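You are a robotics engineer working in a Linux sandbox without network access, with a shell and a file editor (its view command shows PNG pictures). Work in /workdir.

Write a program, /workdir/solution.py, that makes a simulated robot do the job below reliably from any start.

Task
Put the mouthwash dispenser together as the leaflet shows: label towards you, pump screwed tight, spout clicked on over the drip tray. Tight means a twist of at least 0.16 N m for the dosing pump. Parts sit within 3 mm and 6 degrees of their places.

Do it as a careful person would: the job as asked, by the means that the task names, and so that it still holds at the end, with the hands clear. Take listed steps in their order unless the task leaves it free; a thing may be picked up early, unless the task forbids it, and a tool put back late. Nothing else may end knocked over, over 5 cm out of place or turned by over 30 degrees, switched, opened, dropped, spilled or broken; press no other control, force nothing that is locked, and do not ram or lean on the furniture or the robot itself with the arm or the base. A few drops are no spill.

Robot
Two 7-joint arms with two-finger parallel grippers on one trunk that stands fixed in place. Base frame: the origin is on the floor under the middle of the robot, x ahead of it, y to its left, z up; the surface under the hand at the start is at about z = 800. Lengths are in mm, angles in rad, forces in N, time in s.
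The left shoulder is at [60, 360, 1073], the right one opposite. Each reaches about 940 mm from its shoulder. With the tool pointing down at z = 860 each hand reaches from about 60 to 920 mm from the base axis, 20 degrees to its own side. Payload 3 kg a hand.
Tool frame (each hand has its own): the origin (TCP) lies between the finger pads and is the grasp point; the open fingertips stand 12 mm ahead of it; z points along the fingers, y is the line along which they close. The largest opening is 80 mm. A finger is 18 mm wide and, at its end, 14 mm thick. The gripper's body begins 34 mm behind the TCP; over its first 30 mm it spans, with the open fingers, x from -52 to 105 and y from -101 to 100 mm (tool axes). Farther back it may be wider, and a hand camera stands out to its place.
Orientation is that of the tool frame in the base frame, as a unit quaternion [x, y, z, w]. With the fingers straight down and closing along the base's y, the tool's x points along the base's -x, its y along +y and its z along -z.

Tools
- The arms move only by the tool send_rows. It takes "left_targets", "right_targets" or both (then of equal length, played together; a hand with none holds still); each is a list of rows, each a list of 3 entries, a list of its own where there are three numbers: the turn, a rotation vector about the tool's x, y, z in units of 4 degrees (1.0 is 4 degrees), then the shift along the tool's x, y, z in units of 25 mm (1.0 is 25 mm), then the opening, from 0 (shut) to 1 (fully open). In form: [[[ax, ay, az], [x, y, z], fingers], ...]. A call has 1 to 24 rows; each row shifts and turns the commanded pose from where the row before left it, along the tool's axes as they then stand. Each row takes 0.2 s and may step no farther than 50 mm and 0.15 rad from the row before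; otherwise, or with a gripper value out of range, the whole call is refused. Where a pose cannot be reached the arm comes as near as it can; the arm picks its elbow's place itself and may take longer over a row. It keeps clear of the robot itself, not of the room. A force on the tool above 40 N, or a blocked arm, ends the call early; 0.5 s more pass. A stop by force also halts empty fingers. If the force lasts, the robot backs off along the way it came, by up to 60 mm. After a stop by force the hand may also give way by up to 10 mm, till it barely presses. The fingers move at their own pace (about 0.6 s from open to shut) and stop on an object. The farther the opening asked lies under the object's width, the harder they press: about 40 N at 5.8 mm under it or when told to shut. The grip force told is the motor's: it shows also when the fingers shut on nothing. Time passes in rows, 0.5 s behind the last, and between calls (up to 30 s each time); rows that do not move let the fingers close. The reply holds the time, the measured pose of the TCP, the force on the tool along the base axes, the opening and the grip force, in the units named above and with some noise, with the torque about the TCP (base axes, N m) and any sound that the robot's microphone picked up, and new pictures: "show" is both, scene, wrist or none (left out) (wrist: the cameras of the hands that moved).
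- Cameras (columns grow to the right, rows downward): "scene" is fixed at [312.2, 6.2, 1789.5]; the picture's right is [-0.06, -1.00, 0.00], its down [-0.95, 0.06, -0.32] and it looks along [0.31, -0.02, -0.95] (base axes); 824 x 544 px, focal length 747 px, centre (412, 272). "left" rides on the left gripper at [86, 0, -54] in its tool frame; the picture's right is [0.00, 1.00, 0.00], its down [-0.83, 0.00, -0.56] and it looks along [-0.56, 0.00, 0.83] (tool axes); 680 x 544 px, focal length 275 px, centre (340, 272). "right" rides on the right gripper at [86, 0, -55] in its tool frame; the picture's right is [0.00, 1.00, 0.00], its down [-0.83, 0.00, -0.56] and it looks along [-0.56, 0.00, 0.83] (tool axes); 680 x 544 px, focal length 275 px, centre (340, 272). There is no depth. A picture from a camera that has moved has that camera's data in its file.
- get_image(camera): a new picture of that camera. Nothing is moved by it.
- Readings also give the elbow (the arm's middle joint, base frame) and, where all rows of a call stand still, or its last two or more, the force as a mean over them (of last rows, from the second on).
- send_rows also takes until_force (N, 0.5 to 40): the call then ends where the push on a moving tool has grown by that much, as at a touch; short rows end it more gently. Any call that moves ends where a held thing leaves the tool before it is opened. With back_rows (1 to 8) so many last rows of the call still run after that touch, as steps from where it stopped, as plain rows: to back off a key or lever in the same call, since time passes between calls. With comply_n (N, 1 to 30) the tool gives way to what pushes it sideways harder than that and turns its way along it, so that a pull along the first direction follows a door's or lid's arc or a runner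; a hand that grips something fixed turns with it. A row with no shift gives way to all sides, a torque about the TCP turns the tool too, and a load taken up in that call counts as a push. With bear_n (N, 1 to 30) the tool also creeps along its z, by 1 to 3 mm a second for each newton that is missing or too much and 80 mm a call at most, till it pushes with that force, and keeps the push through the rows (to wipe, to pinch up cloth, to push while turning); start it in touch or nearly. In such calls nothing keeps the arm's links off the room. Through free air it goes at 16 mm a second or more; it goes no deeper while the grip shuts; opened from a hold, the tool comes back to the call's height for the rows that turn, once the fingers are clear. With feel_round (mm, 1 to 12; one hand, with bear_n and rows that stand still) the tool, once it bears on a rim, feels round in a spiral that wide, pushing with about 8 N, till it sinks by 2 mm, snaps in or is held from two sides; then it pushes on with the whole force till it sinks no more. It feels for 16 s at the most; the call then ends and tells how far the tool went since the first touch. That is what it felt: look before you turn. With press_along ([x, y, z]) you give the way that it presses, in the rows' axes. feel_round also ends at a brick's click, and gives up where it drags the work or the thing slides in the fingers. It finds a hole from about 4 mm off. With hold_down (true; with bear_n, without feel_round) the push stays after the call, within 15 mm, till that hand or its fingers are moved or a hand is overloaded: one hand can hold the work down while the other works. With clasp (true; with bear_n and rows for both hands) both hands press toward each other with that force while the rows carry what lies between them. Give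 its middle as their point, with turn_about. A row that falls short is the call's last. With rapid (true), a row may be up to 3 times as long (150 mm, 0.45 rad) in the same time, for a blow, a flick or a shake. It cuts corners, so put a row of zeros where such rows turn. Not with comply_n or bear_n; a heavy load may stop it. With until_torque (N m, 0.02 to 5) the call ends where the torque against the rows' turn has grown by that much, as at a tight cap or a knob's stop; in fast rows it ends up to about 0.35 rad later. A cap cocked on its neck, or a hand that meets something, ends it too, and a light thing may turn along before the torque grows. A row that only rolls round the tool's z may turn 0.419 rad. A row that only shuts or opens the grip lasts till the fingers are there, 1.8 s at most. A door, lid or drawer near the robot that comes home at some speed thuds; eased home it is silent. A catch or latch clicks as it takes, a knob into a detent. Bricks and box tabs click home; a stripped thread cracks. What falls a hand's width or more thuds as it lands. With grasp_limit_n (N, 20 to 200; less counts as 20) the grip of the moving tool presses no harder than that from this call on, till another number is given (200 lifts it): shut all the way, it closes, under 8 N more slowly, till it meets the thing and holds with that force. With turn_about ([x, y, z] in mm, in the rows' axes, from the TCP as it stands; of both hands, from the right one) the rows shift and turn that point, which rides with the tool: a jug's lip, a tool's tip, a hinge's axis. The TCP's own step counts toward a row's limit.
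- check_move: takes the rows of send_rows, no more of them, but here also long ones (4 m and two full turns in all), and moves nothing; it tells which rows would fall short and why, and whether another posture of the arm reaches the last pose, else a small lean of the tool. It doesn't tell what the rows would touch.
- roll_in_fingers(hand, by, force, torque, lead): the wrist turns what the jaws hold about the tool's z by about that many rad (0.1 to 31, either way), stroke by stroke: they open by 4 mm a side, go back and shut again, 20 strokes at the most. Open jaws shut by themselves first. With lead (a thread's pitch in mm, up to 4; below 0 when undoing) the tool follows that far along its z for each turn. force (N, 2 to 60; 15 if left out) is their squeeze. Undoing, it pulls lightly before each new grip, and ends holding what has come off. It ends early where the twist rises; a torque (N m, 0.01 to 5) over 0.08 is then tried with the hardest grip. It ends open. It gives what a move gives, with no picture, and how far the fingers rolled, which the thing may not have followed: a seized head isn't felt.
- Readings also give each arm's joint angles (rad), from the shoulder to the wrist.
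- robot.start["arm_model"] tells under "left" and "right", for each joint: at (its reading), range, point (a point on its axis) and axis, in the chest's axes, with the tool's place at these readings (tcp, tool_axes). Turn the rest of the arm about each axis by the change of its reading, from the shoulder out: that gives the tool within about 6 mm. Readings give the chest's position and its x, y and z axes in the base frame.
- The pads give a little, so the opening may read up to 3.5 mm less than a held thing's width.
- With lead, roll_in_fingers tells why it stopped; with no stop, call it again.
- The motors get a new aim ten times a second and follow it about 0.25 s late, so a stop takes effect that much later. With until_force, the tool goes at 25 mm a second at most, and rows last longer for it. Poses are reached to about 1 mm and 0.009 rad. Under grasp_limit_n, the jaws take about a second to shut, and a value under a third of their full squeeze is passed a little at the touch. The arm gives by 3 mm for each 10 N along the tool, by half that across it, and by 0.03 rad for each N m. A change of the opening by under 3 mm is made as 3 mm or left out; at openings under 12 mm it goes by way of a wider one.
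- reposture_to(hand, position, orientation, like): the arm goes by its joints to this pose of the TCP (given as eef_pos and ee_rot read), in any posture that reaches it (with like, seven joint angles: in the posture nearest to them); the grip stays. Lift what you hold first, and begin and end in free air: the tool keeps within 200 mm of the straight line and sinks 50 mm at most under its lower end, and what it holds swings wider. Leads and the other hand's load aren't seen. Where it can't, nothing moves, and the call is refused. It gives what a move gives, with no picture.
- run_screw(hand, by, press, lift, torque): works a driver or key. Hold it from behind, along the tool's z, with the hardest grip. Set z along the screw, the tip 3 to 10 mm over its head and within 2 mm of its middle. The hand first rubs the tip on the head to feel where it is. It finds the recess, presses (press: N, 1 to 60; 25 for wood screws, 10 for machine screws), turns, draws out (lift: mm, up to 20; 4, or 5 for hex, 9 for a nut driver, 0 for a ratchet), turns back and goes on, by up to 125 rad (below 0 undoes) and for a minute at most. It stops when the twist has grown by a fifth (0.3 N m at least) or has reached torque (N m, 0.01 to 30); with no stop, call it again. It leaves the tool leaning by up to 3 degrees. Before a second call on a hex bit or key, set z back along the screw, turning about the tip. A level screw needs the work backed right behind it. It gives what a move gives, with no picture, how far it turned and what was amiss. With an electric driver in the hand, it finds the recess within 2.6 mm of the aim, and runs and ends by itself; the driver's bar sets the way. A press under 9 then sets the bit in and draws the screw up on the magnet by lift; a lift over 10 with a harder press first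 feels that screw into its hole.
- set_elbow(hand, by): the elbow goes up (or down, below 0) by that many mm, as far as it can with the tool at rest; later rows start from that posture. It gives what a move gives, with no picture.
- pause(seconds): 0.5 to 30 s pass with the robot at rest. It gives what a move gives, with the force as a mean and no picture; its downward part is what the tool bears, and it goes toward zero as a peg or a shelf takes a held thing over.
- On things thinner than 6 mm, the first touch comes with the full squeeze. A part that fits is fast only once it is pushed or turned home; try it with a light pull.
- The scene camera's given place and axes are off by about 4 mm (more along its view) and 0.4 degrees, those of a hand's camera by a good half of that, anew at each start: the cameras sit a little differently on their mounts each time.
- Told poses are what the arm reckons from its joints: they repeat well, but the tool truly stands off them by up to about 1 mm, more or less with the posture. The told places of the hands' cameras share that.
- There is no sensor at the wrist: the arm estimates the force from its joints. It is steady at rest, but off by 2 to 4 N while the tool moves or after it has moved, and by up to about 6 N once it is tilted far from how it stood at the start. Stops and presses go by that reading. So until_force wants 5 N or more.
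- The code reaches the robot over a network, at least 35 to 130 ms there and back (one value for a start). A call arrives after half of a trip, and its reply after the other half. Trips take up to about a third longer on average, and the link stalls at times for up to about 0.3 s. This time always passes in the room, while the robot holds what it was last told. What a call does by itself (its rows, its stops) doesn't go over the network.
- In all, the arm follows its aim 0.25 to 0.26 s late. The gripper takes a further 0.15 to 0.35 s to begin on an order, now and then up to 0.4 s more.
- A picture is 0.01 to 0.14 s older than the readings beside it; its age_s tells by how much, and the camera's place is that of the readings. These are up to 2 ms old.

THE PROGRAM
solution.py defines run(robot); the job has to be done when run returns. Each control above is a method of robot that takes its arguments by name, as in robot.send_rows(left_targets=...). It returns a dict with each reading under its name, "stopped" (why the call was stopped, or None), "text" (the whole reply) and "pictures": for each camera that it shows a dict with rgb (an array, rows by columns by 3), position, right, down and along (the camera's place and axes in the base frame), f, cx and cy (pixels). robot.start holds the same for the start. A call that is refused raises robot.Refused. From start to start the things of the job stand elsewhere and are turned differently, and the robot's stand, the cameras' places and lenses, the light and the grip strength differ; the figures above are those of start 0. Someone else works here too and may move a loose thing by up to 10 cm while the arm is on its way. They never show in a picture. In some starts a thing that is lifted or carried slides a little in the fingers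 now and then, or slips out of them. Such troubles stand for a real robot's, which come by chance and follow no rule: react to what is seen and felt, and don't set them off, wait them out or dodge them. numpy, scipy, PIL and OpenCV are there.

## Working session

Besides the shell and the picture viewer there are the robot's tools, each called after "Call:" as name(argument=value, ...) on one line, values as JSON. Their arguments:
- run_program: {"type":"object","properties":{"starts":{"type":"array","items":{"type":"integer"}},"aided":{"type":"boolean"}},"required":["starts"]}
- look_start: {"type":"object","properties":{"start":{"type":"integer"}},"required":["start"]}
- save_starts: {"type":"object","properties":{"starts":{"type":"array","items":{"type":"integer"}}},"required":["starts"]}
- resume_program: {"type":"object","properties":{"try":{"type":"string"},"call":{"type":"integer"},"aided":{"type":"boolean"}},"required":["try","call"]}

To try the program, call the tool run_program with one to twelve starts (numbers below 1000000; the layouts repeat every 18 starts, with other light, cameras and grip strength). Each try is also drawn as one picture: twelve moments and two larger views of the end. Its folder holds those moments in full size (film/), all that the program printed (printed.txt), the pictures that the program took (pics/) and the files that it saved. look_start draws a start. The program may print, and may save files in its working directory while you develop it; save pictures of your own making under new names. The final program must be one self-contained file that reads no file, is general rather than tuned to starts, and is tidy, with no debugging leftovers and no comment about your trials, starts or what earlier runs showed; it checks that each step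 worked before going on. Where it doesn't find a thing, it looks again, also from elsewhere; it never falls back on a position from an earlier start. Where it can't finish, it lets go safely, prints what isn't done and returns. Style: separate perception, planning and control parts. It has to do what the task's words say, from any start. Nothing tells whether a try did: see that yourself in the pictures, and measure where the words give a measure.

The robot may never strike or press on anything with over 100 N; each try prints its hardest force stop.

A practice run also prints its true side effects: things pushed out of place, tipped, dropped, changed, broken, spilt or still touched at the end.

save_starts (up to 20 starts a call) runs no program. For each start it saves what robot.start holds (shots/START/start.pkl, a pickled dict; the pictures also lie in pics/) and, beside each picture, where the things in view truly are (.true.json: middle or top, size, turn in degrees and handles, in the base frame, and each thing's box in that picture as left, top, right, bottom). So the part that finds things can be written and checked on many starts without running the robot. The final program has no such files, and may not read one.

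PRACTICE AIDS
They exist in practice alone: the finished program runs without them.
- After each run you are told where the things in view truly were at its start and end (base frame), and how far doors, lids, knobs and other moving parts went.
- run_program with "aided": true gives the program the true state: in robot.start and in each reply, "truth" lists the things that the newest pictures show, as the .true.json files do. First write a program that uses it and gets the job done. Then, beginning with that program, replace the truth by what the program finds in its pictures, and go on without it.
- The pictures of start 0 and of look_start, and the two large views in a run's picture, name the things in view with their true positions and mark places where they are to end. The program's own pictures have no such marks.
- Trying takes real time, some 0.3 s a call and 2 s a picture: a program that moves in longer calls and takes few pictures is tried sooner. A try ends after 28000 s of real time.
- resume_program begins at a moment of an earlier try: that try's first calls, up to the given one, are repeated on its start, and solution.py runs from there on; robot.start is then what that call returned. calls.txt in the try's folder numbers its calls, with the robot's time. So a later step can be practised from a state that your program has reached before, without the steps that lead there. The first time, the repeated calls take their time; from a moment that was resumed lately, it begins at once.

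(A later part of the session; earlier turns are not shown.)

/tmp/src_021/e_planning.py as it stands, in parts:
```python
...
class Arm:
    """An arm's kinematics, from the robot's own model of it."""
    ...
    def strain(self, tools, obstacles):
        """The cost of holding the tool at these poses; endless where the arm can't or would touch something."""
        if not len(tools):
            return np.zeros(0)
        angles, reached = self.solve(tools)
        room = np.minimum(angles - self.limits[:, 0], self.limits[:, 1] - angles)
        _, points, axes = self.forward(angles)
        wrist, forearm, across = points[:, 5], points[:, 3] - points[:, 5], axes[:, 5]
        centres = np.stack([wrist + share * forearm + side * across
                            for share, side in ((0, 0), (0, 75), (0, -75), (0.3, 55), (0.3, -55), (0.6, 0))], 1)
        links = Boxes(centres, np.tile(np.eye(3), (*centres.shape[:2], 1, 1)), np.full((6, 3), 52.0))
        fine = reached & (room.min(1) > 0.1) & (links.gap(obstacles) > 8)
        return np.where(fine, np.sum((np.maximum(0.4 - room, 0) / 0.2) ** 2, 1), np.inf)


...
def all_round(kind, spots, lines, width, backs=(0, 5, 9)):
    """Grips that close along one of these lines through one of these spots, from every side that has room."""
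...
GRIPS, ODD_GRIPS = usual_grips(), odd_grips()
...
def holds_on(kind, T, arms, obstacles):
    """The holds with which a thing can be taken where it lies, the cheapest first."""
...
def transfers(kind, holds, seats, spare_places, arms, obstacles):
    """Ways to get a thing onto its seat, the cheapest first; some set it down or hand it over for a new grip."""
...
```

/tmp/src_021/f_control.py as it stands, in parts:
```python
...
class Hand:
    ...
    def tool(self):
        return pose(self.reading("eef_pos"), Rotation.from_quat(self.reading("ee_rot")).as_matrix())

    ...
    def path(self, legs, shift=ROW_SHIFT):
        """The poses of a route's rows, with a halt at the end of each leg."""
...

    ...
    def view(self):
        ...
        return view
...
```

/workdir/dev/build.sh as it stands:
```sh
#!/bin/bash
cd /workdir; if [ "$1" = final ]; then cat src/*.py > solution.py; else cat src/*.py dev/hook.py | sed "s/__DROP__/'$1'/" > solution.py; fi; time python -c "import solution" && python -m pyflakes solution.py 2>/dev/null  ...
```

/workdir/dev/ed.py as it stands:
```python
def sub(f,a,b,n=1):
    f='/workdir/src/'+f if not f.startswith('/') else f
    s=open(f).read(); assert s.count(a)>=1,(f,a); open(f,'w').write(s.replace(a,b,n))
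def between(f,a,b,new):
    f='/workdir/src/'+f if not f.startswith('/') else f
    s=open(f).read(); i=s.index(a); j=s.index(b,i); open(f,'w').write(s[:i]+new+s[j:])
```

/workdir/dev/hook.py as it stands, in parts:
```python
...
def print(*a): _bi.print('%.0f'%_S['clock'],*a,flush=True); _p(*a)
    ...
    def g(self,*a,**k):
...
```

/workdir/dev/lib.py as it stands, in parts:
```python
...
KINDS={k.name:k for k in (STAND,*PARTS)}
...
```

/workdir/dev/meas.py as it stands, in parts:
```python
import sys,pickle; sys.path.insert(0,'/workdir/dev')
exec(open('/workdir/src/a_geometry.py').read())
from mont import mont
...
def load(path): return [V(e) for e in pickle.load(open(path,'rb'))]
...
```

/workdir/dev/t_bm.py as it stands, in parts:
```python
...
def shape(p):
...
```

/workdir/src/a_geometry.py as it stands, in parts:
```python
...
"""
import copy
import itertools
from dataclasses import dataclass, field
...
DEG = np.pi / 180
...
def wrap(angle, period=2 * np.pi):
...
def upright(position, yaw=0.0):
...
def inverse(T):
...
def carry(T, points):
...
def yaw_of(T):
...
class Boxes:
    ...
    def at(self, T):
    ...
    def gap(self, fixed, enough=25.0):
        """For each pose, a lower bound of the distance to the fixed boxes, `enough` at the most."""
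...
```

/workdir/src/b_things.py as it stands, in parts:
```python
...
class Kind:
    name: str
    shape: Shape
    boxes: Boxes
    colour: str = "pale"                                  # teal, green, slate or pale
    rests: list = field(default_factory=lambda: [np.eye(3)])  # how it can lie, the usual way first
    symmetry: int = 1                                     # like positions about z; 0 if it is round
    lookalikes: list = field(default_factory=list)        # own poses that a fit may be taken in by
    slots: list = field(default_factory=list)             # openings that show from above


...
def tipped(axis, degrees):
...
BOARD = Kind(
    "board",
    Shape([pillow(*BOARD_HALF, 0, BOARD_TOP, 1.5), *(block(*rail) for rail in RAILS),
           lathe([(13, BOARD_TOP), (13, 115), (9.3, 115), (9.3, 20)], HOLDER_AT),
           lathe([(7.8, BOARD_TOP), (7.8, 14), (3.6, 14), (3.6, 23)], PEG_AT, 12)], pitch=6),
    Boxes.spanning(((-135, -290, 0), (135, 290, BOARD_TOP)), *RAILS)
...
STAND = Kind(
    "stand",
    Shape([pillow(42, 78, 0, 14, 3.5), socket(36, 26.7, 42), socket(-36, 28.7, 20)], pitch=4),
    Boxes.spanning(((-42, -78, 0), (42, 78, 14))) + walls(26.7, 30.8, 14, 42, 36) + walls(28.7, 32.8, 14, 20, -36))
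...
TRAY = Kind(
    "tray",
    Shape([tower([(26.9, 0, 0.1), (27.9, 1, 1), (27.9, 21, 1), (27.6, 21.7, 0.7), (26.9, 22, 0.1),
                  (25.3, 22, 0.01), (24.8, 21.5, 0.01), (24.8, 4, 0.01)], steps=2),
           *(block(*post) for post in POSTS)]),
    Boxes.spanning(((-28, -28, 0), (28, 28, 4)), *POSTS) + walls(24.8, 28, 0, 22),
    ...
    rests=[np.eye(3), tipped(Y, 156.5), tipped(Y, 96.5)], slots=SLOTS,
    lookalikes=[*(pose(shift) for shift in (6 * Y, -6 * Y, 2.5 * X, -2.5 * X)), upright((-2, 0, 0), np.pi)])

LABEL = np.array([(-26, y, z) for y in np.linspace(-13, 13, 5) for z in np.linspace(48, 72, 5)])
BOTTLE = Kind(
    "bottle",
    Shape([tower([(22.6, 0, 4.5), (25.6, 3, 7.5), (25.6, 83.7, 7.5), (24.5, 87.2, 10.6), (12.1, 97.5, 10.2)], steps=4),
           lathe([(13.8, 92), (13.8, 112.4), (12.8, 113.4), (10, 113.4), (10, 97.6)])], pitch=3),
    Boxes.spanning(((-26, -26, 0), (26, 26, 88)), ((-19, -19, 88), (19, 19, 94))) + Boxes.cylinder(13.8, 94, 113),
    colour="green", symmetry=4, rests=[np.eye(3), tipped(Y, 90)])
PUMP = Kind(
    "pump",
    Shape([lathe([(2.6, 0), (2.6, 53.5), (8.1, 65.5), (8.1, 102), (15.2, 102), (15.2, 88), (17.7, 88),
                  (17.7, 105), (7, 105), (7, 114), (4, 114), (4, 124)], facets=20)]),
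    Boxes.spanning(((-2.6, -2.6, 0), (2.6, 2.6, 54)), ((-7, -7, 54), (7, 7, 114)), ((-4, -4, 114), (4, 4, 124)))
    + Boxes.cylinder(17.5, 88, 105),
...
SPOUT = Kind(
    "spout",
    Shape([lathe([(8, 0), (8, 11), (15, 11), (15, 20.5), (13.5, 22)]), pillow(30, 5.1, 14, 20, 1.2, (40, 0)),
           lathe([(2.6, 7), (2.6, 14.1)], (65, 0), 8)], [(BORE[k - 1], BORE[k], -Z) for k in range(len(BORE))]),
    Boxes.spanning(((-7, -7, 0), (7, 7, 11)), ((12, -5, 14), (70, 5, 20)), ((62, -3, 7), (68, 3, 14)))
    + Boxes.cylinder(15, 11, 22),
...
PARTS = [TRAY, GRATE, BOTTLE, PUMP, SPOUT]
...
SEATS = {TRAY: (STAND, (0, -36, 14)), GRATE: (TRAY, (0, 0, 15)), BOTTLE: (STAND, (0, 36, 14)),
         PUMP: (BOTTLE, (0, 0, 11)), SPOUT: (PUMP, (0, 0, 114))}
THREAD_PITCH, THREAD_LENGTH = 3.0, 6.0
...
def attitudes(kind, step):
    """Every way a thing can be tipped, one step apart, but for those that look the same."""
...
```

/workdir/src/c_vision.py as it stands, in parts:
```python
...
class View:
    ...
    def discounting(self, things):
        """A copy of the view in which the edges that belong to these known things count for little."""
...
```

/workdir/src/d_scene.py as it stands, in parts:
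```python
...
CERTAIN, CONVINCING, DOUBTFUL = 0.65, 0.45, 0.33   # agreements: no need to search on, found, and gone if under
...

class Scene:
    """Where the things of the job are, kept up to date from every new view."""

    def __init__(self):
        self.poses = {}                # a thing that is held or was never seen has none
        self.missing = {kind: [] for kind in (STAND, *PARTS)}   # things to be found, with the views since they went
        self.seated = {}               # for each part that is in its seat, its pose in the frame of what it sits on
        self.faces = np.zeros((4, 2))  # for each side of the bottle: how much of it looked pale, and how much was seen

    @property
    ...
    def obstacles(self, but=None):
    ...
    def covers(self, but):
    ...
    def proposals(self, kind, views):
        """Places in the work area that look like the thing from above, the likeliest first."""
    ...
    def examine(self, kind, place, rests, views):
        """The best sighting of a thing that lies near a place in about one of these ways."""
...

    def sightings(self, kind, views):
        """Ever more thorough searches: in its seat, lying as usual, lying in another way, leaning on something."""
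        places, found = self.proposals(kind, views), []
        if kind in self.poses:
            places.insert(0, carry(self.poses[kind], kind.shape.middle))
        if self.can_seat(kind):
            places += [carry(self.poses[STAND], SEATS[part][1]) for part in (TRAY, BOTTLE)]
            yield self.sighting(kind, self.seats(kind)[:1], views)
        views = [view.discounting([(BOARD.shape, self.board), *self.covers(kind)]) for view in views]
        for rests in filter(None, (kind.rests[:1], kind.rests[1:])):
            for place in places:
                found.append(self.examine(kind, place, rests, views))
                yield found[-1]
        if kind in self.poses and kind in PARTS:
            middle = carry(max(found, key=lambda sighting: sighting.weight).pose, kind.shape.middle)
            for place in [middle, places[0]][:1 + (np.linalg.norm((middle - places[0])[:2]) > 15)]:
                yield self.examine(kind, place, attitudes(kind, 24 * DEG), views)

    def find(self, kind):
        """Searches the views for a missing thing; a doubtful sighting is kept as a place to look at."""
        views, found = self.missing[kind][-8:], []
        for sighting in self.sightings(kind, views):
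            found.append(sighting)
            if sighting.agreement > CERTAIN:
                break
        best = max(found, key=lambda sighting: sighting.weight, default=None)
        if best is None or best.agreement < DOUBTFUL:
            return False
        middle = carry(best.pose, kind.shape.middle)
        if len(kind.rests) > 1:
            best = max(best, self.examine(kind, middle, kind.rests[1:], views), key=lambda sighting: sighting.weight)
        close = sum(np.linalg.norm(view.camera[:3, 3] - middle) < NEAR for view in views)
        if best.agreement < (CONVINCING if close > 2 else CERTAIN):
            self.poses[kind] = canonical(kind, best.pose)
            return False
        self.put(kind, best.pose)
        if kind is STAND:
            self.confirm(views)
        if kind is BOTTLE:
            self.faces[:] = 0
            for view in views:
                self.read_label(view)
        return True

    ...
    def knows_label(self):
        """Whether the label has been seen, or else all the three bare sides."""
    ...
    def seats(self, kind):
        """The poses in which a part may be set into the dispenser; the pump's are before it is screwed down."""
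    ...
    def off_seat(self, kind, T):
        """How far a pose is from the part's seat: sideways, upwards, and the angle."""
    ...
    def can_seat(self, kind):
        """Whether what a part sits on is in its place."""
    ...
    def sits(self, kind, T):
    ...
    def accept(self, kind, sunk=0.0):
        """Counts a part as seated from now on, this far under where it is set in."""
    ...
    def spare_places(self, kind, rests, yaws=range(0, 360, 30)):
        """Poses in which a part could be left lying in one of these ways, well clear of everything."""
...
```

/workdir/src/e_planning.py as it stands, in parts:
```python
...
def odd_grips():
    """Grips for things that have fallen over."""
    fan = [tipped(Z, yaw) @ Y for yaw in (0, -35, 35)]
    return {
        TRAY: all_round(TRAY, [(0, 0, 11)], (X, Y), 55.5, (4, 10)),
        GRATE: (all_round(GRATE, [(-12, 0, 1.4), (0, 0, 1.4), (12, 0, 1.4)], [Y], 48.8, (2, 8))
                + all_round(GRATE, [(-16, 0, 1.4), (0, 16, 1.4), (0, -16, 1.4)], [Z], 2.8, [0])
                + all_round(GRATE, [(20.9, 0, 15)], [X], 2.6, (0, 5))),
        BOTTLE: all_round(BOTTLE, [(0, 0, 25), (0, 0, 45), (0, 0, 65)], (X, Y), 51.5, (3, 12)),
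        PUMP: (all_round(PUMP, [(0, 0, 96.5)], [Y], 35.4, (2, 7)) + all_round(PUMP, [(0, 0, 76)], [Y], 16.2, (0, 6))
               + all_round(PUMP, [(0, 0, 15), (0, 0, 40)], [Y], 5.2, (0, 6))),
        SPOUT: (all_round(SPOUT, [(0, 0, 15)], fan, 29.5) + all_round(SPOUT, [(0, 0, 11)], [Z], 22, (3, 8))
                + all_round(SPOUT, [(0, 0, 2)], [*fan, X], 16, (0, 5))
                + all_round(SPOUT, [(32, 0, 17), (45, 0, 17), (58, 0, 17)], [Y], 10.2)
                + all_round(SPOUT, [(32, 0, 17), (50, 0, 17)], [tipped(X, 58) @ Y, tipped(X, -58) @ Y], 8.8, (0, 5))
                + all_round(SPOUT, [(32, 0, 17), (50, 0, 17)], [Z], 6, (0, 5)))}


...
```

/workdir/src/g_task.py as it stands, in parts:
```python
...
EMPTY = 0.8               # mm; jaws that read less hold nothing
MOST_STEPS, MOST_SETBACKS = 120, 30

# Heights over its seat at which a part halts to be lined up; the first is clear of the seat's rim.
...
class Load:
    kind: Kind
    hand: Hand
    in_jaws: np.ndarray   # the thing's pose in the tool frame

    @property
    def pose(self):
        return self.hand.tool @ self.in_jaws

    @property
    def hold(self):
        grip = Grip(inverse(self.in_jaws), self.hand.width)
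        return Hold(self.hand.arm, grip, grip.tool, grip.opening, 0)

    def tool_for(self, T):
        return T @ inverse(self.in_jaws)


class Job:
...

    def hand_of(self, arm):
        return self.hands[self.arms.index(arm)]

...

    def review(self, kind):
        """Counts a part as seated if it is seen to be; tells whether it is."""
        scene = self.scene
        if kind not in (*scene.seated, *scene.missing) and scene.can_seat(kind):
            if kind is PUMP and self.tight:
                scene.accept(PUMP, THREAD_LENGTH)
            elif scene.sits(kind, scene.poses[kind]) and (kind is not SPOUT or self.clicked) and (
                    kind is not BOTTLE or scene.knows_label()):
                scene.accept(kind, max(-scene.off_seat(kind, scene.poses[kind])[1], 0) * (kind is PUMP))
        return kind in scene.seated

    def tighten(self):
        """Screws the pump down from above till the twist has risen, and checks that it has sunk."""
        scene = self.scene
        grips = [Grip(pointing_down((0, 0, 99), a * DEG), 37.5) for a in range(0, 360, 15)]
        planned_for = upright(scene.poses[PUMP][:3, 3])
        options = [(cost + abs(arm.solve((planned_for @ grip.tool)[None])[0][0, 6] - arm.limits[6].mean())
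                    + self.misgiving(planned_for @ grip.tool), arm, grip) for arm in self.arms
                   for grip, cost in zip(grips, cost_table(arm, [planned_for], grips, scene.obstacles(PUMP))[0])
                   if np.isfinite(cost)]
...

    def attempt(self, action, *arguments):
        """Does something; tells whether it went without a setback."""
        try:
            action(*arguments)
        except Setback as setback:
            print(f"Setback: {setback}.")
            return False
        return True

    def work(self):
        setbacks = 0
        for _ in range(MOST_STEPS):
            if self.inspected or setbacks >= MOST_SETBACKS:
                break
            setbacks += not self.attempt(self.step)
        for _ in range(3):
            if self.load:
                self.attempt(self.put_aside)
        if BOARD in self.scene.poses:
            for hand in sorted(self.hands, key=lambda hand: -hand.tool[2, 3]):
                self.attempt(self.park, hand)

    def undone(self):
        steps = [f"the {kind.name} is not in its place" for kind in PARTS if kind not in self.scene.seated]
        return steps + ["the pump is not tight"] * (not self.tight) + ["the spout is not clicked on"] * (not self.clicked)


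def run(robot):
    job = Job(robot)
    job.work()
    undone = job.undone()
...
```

```bash
cd /workdir; export OMP_NUM_THREADS=1; cp -r src /tmp/src_022; python - <<'E'
import sys; sys.path.insert(0,'dev')
from ed import *
sub('b_things.py','''    slots: list = field(default_factory=list)             # openings that show from above
''','''    overturned: list = field(default_factory=list)        # own poses that look much the same the other way up
    slots: list = field(default_factory=list)             # openings that show from above
''')
sub('b_things.py','''upright((-2, 0, 0), np.pi)])
''','''upright((-2, 0, 0), np.pi)],
    overturned=[pose((0, 0, 2.8), tipped(X, 180))])
''')
between('d_scene.py','    def sightings(self, kind, views):','        close = sum(','''    def sightings(self, kind, views, discounted):
        """Ever more thorough searches: in its seat, lying as usual, lying in another way, leaning on something."""
        places, found = self.proposals(kind, views), []
        if kind in self.poses:
            places.insert(0, carry(self.poses[kind], kind.shape.middle))
        if self.can_seat(kind):
            places += [carry(self.poses[STAND], SEATS[part][1]) for part in (TRAY, BOTTLE)]
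            yield self.sighting(kind, self.seats(kind)[:1], views)
        for rests in filter(None, (kind.rests[:1], kind.rests[1:])):
            for place in places:
                found.append(self.examine(kind, place, rests, discounted))
                yield found[-1]
        if kind in self.poses and kind in PARTS:
            middle = carry(weightiest(found).pose, kind.shape.middle)
            for place in [middle, places[0]][:1 + (np.linalg.norm((middle - places[0])[:2]) > 15)]:
                yield self.examine(kind, place, attitudes(kind, 24 * DEG), discounted)

    def find(self, kind):
        """Searches the views for a missing thing; a doubtful sighting is kept as a place to look at."""
        views, found = self.missing[kind][-8:], []
        discounted = [view.discounting([(BOARD.shape, self.board), *self.covers(kind)]) for view in views]
        for sighting in self.sightings(kind, views, discounted):
            found.append(sighting)
            if sighting.agreement > CERTAIN:
                break
        best = weightiest(found)
        if best is None or best.agreement < DOUBTFUL:
            return False
        middle = carry(best.pose, kind.shape.middle)
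        if len(kind.rests) > 1:
            best = weightiest([best, self.examine(kind, middle, kind.rests[1:], discounted)])
        best = weightiest([best, *(self.sighting(kind, [best.pose @ T], discounted) for T in kind.overturned)])
''')
sub('d_scene.py','''class Scene:
''','''def weightiest(sightings):
    return max(sightings, key=lambda sighting: sighting.weight, default=None)


class Scene:
''')
# pump by the faces of its collar
sub('e_planning.py','''               + all_round(PUMP, [(0, 0, 15), (0, 0, 40)], [Y], 5.2, (0, 6))),''','''               + all_round(PUMP, [(0, 0, 15), (0, 0, 40)], [Y], 5.2, (0, 6))
               + all_round(PUMP, [(0, 0, 96.5)], [Z], 17, [21])),''')
E
cat dev/t_odd.py; cat > dev/t_gut.py <<'E'
from t_cases import *
d=pickle.load(open('/workdir/shots/0/start.pkl','rb')); arms=[Arm(h,d) for h in ('left','right')]
print(len([g for g in ODD_GRIPS[PUMP] if g.width==17]))
for run in ('022_start82','022_start83','022_start78'):
    log=pickle.load(open(f'/workdir/runs/{run}/log.pkl','rb'))
    es=[e for e in log if 'pump' not in e['missing'] and 'pump' in e['poses']]
    e=log[-1] if run[-2:]!='78' else [x for x in log if x['n']==50][0]
    sc=Scene(); sc.poses={KINDS[n]:T for n,T in e['poses'].items()}; sc.poses[BOARD]=e['board']; sc.missing={}; sc.seated={KINDS[n]:T for n,T in e['seated'].items()}
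    T=sc.poses[PUMP]; print(run,carry(inverse(sc.board),carry(T,[(0,0,0),(0,0,96)])),e['truth'].get('dosing pump'))
    hs=holds_on(PUMP,T,arms,sc.obstacles(PUMP)); print(len(hs),[(h.arm.hand,round(h.cost,1),h.grip.width) for h in hs[:6]])
    os_=transfers(PUMP,hs,sc.seats(PUMP),lambda r:sc.spare_places(PUMP,r),arms,sc.obstacles(PUMP)); print([(round(o.cost,1),o.seating,o.taker is not None) for o in os_[:5]])
E
cd dev; python t_gut.py
```

```text
import sys
exec(open('/workdir/dev/t_plan.py').read().split("if __name__")[0])
d=pickle.load(open('/workdir/shots/0/start.pkl','rb')); arms=[Arm(h,d) for h in ('left','right')]
import multiprocessing as mp, collections
def case(args):
    seed,kn,ri=args; kind=KINDS[kn]; rng=np.random.default_rng(seed); s=seed%18
    B,P=layout(s); sc=Scene(); sc.poses={BOARD:B,STAND:B@pose((-40,0,9)),**P}; sc.missing={}
    for k in PARTS[:PARTS.index(kind)]:
        sc.poses[k]=sc.seats(k)[0]; sc.accept(k,6*(k is PUMP)); sc.put(STAND,sc.poses[STAND])
    a,b=carry(P[kind],kind.shape.middle),sc.seats(kind)[0][:3,3]
    for _ in range(200):
        c=a+rng.uniform(0,1)*(b-a)+rng.normal(0,30,3); R=turn(Z*rng.uniform(0,7))@kind.rests[ri]
        T=sc.dropped(kind,pose(c-R@kind.shape.middle,R)) if kind is not PUMP else sc.let_down(kind,[R],c,0)[0][0]
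        Q=carry(T,kind.shape.points)
        if Q[:,2].min()<812 and (Q[:,2]-sc.floor(Q)).min()<1: break
    sc.put(kind,T); T=sc.poses[kind]; t0=time.time(); obs=sc.obstacles(kind)
    holds=holds_on(kind,T,arms,obs); o=transfers(kind,holds,sc.seats(kind),lambda r:sc.spare_places(kind,r),arms,obs)
    r='nohold' if not holds else 'noway' if not o else 'seat' if o[0].seating else 'over' if o[0].taker else 'down' if lies_as_usual(kind,o[0].goal) else 'odd'
    x=''
    if r=='over':
        m=meetings(o[0].hold,o[0].taker,carry(B,MEETING_SPOTS),obs); x='m%d'%len(m)
        if m: x+=' z%.0f leans %.0f %.0f'%(m[0][2,3],*[np.degrees(np.arccos(-(m[0]@h.tool)[2,2])) for h in (o[0].hold,o[0].taker)])
    return kn,ri,r,(carry(inverse(B),carry(T,kind.shape.middle))[:2].round(),len(holds),o and round(o[0].cost),o and o[0].hold.grip.width,o and o[0].taker and o[0].taker.grip.width,x,round(time.time()-t0))
if __name__=='__main__':
    N=int(sys.argv[1]); names=sys.argv[2:] or [k.name for k in PARTS]
    with mp.Pool(2) as p: R=p.map(case,[(seed,kn,ri) for kn in names for ri in range(len(KINDS[kn].rests) if kn!='pump' else 1) for seed in range(N)],1)
    G=collections.defaultdict(list)
    for kn,ri,r,x in R: G[kn,ri].append((r,x))
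    for k,v in G.items():
        print(k,dict(collections.Counter(r for r,_ in v)),'maxt',max(x[-1] for _,x in v))
        for r,x in [e for e in v if e[0].startswith('no')][:4]+[e for e in v if e[0]=='over'][:2]: print('     ',r,*x)
8
022_start82 [[ 104.8 -142.1   14.3]
 [ 151.9 -225.6   18.7]] {'name': 'dosing pump', 'centre': [875.0, -106.0, 817.0], 'size': [35.0, 35.0, 124.0], 'yaw': -171.0, 'tilt': 88, 'foot_top_z': [795.0, 838.0]}
0 []
[]
022_start83 [[ 142.3 -110.5    2.5]
 [ 137.   -18.2   28.1]] {'name': 'dosing pump', 'centre': [829.0, -161.0, 819.0], 'size': [35.0, 35.0, 124.0], 'yaw': 7.0, 'tilt': 75, 'foot_top_z': [782.0, 855.0]}
4 [('right', np.float64(8.2), 17), ('right', np.float64(14.2), 17), ('right', np.float64(14.2), 17), ('right', np.float64(15.1), 17)]
[(np.float64(20.4), False, False), (np.float64(20.4), False, False), (np.float64(20.4), False, False), (np.float64(26.4), False, False), (np.float64(26.4), False, False)]
022_start78 [[-221.6 -265.4    2.3]
 [-315.1 -251.8   19. ]] {'name': 'dosing pump', 'centre': [309.0, -317.0, 813.0], 'size': [35.0, 35.0, 124.0], 'yaw': 80.0, 'tilt': 80, 'foot_top_z': [782.0, 844.0]}
108 [('left', np.float64(0.0), 35.4), ('left', np.float64(0.1), 35.4), ('left', np.float64(0.1), 35.4), ('left', np.float64(0.4), 35.4), ('left', np.float64(0.4), 35.4), ('left', np.float64(0.5), 35.4)]
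[(np.float64(3.1), True, False), (np.float64(3.1), True, False), (np.float64(3.1), True, False), (np.float64(3.3), True, False), (np.float64(3.3), True, False)]
```

```bash
cd /workdir; t(){ awk -v a=$2 -v b=$3 '$1>=a && $1<=b' runs/022_start$1/trace.txt | grep -v "off seat" | cut -c1-230; }; t 78 335 400 | awk '!/not reachable/ || c++<8'; echo ...; t 78 556 660 | awk '!/not reachable/ || c++<3'; echo 75; grep -n -B6 -A3 "INJECTED drop of pump" runs/022_start75/trace.txt | cut -c1-200
```

```text
  338    stop: injected  [ 499.3 -322.8  962. ] F [-0.6 -2.3 -1.2] w 48.8
  338 Setback: the right hand was stopped: injected.
  340    jaws 0 -> 0.0
  343 Setback: the pump slipped out of the jaws.
  349   look 41 r [ 471.5 -302.1  952.4] head 80 lean 0 | pump? 0.12 [159.5  -0.7   5.7]
  354   look 42 r [ 460.6 -319.   953.8] head 0 lean 10 | pump? 0.14 [159.5  -0.7   5.7]
  359   look 43 r [ 470.2 -333.3  952.1] head -80 lean 0 | pump? 0.13 [159.5  -0.7   5.7]
  359   find pump True [ 309.  -316.5  812.9] tilt 80 7s 0.00 0.19 0.72 0.72
  359 TAKE pump
  359    plan pump 108 holds; lS 3.1(1.6 w35), lS 3.1(1.6 w35), lS 3.1(1.6 w35), lS 3.3(0.9 w35)
  370    not reachable left left hand would fall short: row 20, 21, 22, 23, 24 (row 20: the arm would meet the other arm; short by 29.0 mm and 0.105 rad; no clear posture reaches the last pose from here; it does with the tool turn
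  370    not reachable left left hand would fall short: row 16, 17, 18, 19, 20, 21, 22, 23, 24 (row 16: the arm would meet the other arm; short by 21.0 mm and 0.087 rad; no clear posture reaches the last pose from here; it does wi
  370    not reachable left left hand would fall short: row 20, 21, 22, 23, 24 (row 20: the arm would meet the other arm; short by 28.0 mm and 0.105 rad; no clear posture reaches the last pose from here; it does with the tool turn
  370    not reachable left left hand would fall short: row 20, 21, 22, 23, 24 (row 20: the arm would meet the other arm; short by 13.0 mm and 0.052 rad; no clear posture reaches the last pose from here; it does with the tool turn
  370    not reachable left left hand would fall short: row 17, 18, 19, 20, 21, 22, 23, 24 (row 17: the arm would meet the other arm; short by 23.0 mm and 0.087 rad; no clear posture reaches the last pose from here; it does with t
  370    not reachable left left hand would fall short: row 20, 21, 22, 23, 24 (row 20: the arm would meet the other arm; short by 12.0 mm and 0.035 rad; no clear posture reaches the last pose from here; it does with the tool turn
  370    not reachable left left hand would fall short: row 20, 21, 22, 23, 24 (row 20: the arm would meet the other arm; short by 9.0 mm and 0.035 rad; no clear posture reaches the last pose from here; it does with the tool turne
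  370    not reachable left left hand would fall short: row 18, 19, 20, 21, 22, 23, 24 (row 18: the arm would meet the other arm; short by 10.0 mm and 0.035 rad; no clear posture reaches the last pose from here; it does with the t
  370 Setback: no hand can get at the pump.
  376   look 44 r [ 334.1 -262.5  933.4] head 65 lean 20 | pump? 0.58 [-0.   0.5 -0.1]
  390   look 45 l [ 278.3 -310.2  943.2] head -15 lean 20 | pump? 0.57 [-0.   0.5 -0.1]
  398   look 46 l [ 306.1 -308.7  947.8] head -80 lean 10 | pump? 0.69 [-0.   0.5 -0.1]
  398   find pump True [ 308.5 -316.9  812.8] tilt 80 6s 0.00 0.71 0.71
  398 TAKE pump
  398    plan pump 108 holds; lS 6.2(3.8 w35), lS 6.2(3.8 w35), lS 6.2(3.8 w35), lS 6.2(3.8 w35)
  398 Setback: no hand can get at the pump.
...
  568    not reachable left left hand would fall short: row 6, 7, 8, 9, 10, 11, 12, 13, 14, 15, 16, 17, 18, 19, 20, 21, 22, 23, 24 (row 6: the arm would meet the other arm; short by 0.0 mm and 0.122 rad; no clear posture reaches t
  568    not reachable left left hand would fall short: row 6, 7, 8, 9, 10, 11, 12, 13, 14, 15, 16, 17, 18, 19, 20, 21, 22, 23, 24 (row 6: the arm would meet the other arm; short by 1.0 mm and 0.244 rad; no clear posture reaches t
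  568    not reachable left left hand would fall short: row 4, 5, 6, 7, 8, 9, 10, 11, 12, 13, 14, 15, 16, 17, 18, 19, 20, 21, 22, 23, 24 (row 4: the arm would meet the other arm; short by 0.0 mm and 0.122 rad; no clear posture rea
  580   look 56 l [ 336.1 -263.8  932.7] head 65 lean 20 | pump? 0.68 [-0.5  0.3 -0.3]
  597   look 57 r [ 346.3 -318.6  941.3] head 0 lean 10 | pump? 0.65 [-0.5  0.3 -0.3]
  612   look 58 l [ 306.1 -309.2  946.6] head -80 lean 10 | pump? 0.80 [-0.5  0.3 -0.3]
  612   find pump True [ 308.6 -316.6  812.8] tilt 80 5s 0.00 0.72 0.72
  612 TAKE pump
  612    plan pump 108 holds; lS 12.4(10.9 w35), lS 12.4(10.9 w35), lS 12.4(10.9 w35), lS 12.5(9.0 w35)
  627   look 59 l [ 274.2 -311.4  891.1] head -8 lean 0 | pump 0.76 [-0.5  0.5 -0.2]
  630   look 60 l [ 275.2 -312.2  851.1] head -8 lean 0 | pump 0.68 [-0.6  0.2 -0.1]
  637    jaws 0 -> 34.3
  639   look 61 l [ 274.8 -312.7  839.3] head -8 lean 0 | pump 0.64 [-0.5 -0.5 -0.5]
  639    plan pump 1 holds; lp 12.1(0.0 w34), lp 12.1(0.0 w34), lp 12.1(0.0 w34)
  646 SET DOWN pump [ 375.4 -231.1  801.5]
  647   look 62 l [ 376.3 -136.   832.9] head -90 lean 1 | pump 0.66 [ 0.3 -0.2 -0.3]
  650    stop: the force on the tool changed by as much as w  [ 375.4 -136.2  820.3] F [0.5 0.4 0.9] w 34.3
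  651    jaws 44 -> 44.2
  653   look 63 l [ 375.5 -135.8  879.7] head -90 lean 1 | stand 0.57 [-0.2 -0.5  0.3], pump 0.70 [ 0.   0.3 -0.8]
  653 TAKE pump
  653    plan pump 140 holds; rS 3.1(1.6 w35), rS 3.1(1.6 w35), rS 3.1(1.6 w35), rS 3.3(0.9 w35)
75
115-  467    plan pump 81 holds; lS 6.5(3.0 w35), lS 6.5(3.0 w35), lS 6.5(3.0 w35), rS 6.5(3.0 w35)
116-  478   look 49 l [611.9  55.4 897.9] head 80 lean 23 | stand 0.68 [ 0.5  0.5 -0.3], pump 0.77 [-1.   0.3  4.5], tray 0.61, grate 0.69
117-  481   look 50 l [616.2  39.4 868.4] head 80 lean 20 | stand 0.67 [ 0.7  0.4 -0.2], pump 0.65 [-0.5 -0.8  2.2], tray 0.56, grate 0.64
118-  488    jaws 0 -> 34.4
119-  490   look 51 l [618.1  34.7 856.4] head 81 lean 20 | stand 0.69 [ 0.8  0.4 -0.2], tray 0.60, grate 0.71, pump 0.67 [-0.3 -1.1  0.5]
120-  490    plan pump 1 holds; lS 3.9(0.0 w34), lS 3.9(0.0 w34), lS 3.9(0.0 w34)
121:  490 INJECTED drop of pump at [ 670.6  112.3 1074.8]
122-  498    stop: injected thud [ 670.6  112.3 1074.8] F [-1.2 -1.3 -0.4] w 48.5
123-  498 Setback: the left hand was stopped: injected.
124-  500    stop:  thud [ 670.6  112.3 1074.8] F [-1.  -1.2 -0.5] w 0.0
```

```bash
cd /workdir; export OMP_NUM_THREADS=1; python - <<'E'
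import sys; sys.path.insert(0,'dev')
from ed import *
sub('e_planning.py','''        fine = reached & (room.min(1) > 0.1) & (links.gap(obstacles) > 8)
''','''        from_other = np.linalg.norm(wrist[:, :2] - self.home[:2, 3] * (1, -1), axis=1)
        fine = reached & (room.min(1) > 0.1) & (links.gap(obstacles) > 8) & (from_other > 200)
''')
sub('g_task.py','''MOST_STEPS, MOST_SETBACKS = 120, 30
''','''SPOUT_WITHIN = 2.5 * DEG  # a spout that points farther off is turned again
MOST_STEPS, MOST_SECONDS, MOST_REPEATS = 150, 4500, 5
''')
between('g_task.py','    def attempt(self, action','    def undone','''    def attempt(self, action, *arguments):
        """Does something; tells the setback that it met, or None."""
        try:
            action(*arguments)
        except Setback as setback:
            print(f"Setback: {setback}.")
            return str(setback)
        return None

    def work(self):
        """Goes on till the job is done or seems hopeless; a load that meets a setback twice is taken anew."""
        setbacks, start = collections.Counter(), self.clock
        for _ in range(MOST_STEPS):
            setback = self.attempt(self.step)
            repeats = 0
            if setback:
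                setbacks[setback, len(self.scene.seated)] += 1
                repeats = setbacks[setback, len(self.scene.seated)]
            if self.inspected or repeats >= MOST_REPEATS or self.clock - start > MOST_SECONDS:
                break
            if self.load and repeats in (2, 4):
                self.attempt(self.put_aside)
        for _ in range(3):
            if self.load:
                self.attempt(self.put_aside)
        if BOARD in self.scene.poses:
            for hand in sorted(self.hands, key=lambda hand: -hand.tool[2, 3]):
                self.attempt(self.park, hand)

''')
sub('g_task.py','''    def hand_of(self, arm):''','''    @property
    def clock(self):
        return max(hand.reply["clock"] for hand in self.hands)

    def hand_of(self, arm):''')
sub('a_geometry.py','import copy\n','import collections\nimport copy\n')
between('g_task.py','    def review(self, kind):','    def tighten','''    def review(self, kind):
        """Counts a part as seated if it is seen to be; tells whether it is."""
        scene = self.scene
        if kind not in (*scene.seated, *scene.missing) and scene.can_seat(kind):
            if kind is PUMP and self.tight:
                scene.accept(PUMP, THREAD_LENGTH)
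            elif scene.sits(kind, scene.poses[kind]) and self.is_finished(kind):
                scene.accept(kind, max(-scene.off_seat(kind, scene.poses[kind])[1], 0) * (kind is PUMP))
        return kind in scene.seated

    def is_finished(self, kind):
        """Whether a part in its seat needs nothing more: the label is known, the spout is clicked on and straight."""
        if kind is SPOUT:
            askew = wrap(yaw_of(self.scene.poses[SPOUT]) - yaw_of(self.scene.seats(SPOUT)[0]))
            return self.clicked and abs(askew) < SPOUT_WITHIN
        return kind is not BOTTLE or self.scene.knows_label()

''')
E
grep -n "clock" start0/* -r | head -3; python - <<'E'
import pickle
d=pickle.load(open('/workdir/shots/0/start.pkl','rb')); print(d['clock'], list(d.keys()))
E
```

```text
0.0 ['stopped', 'text', 'clock', 'left_eef_pos', 'left_ee_rot', 'left_ft_force', 'left_moment', 'left_gripper_width', 'left_grip_force', 'left_joint angles', 'left_elbow', 'right_eef_pos', 'right_ee_rot', 'right_ft_force', 'right_moment', 'right_gripper_width', 'right_grip_force', 'right_joint angles', 'right_elbow', 'chest position', 'chest axes', 'pictures', 'arm_model']
```

```bash
cd /workdir; export OMP_NUM_THREADS=1; dev/build.sh
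```

```text
real	0m0.783s
user	0m0.696s
sys	0m0.079s
```

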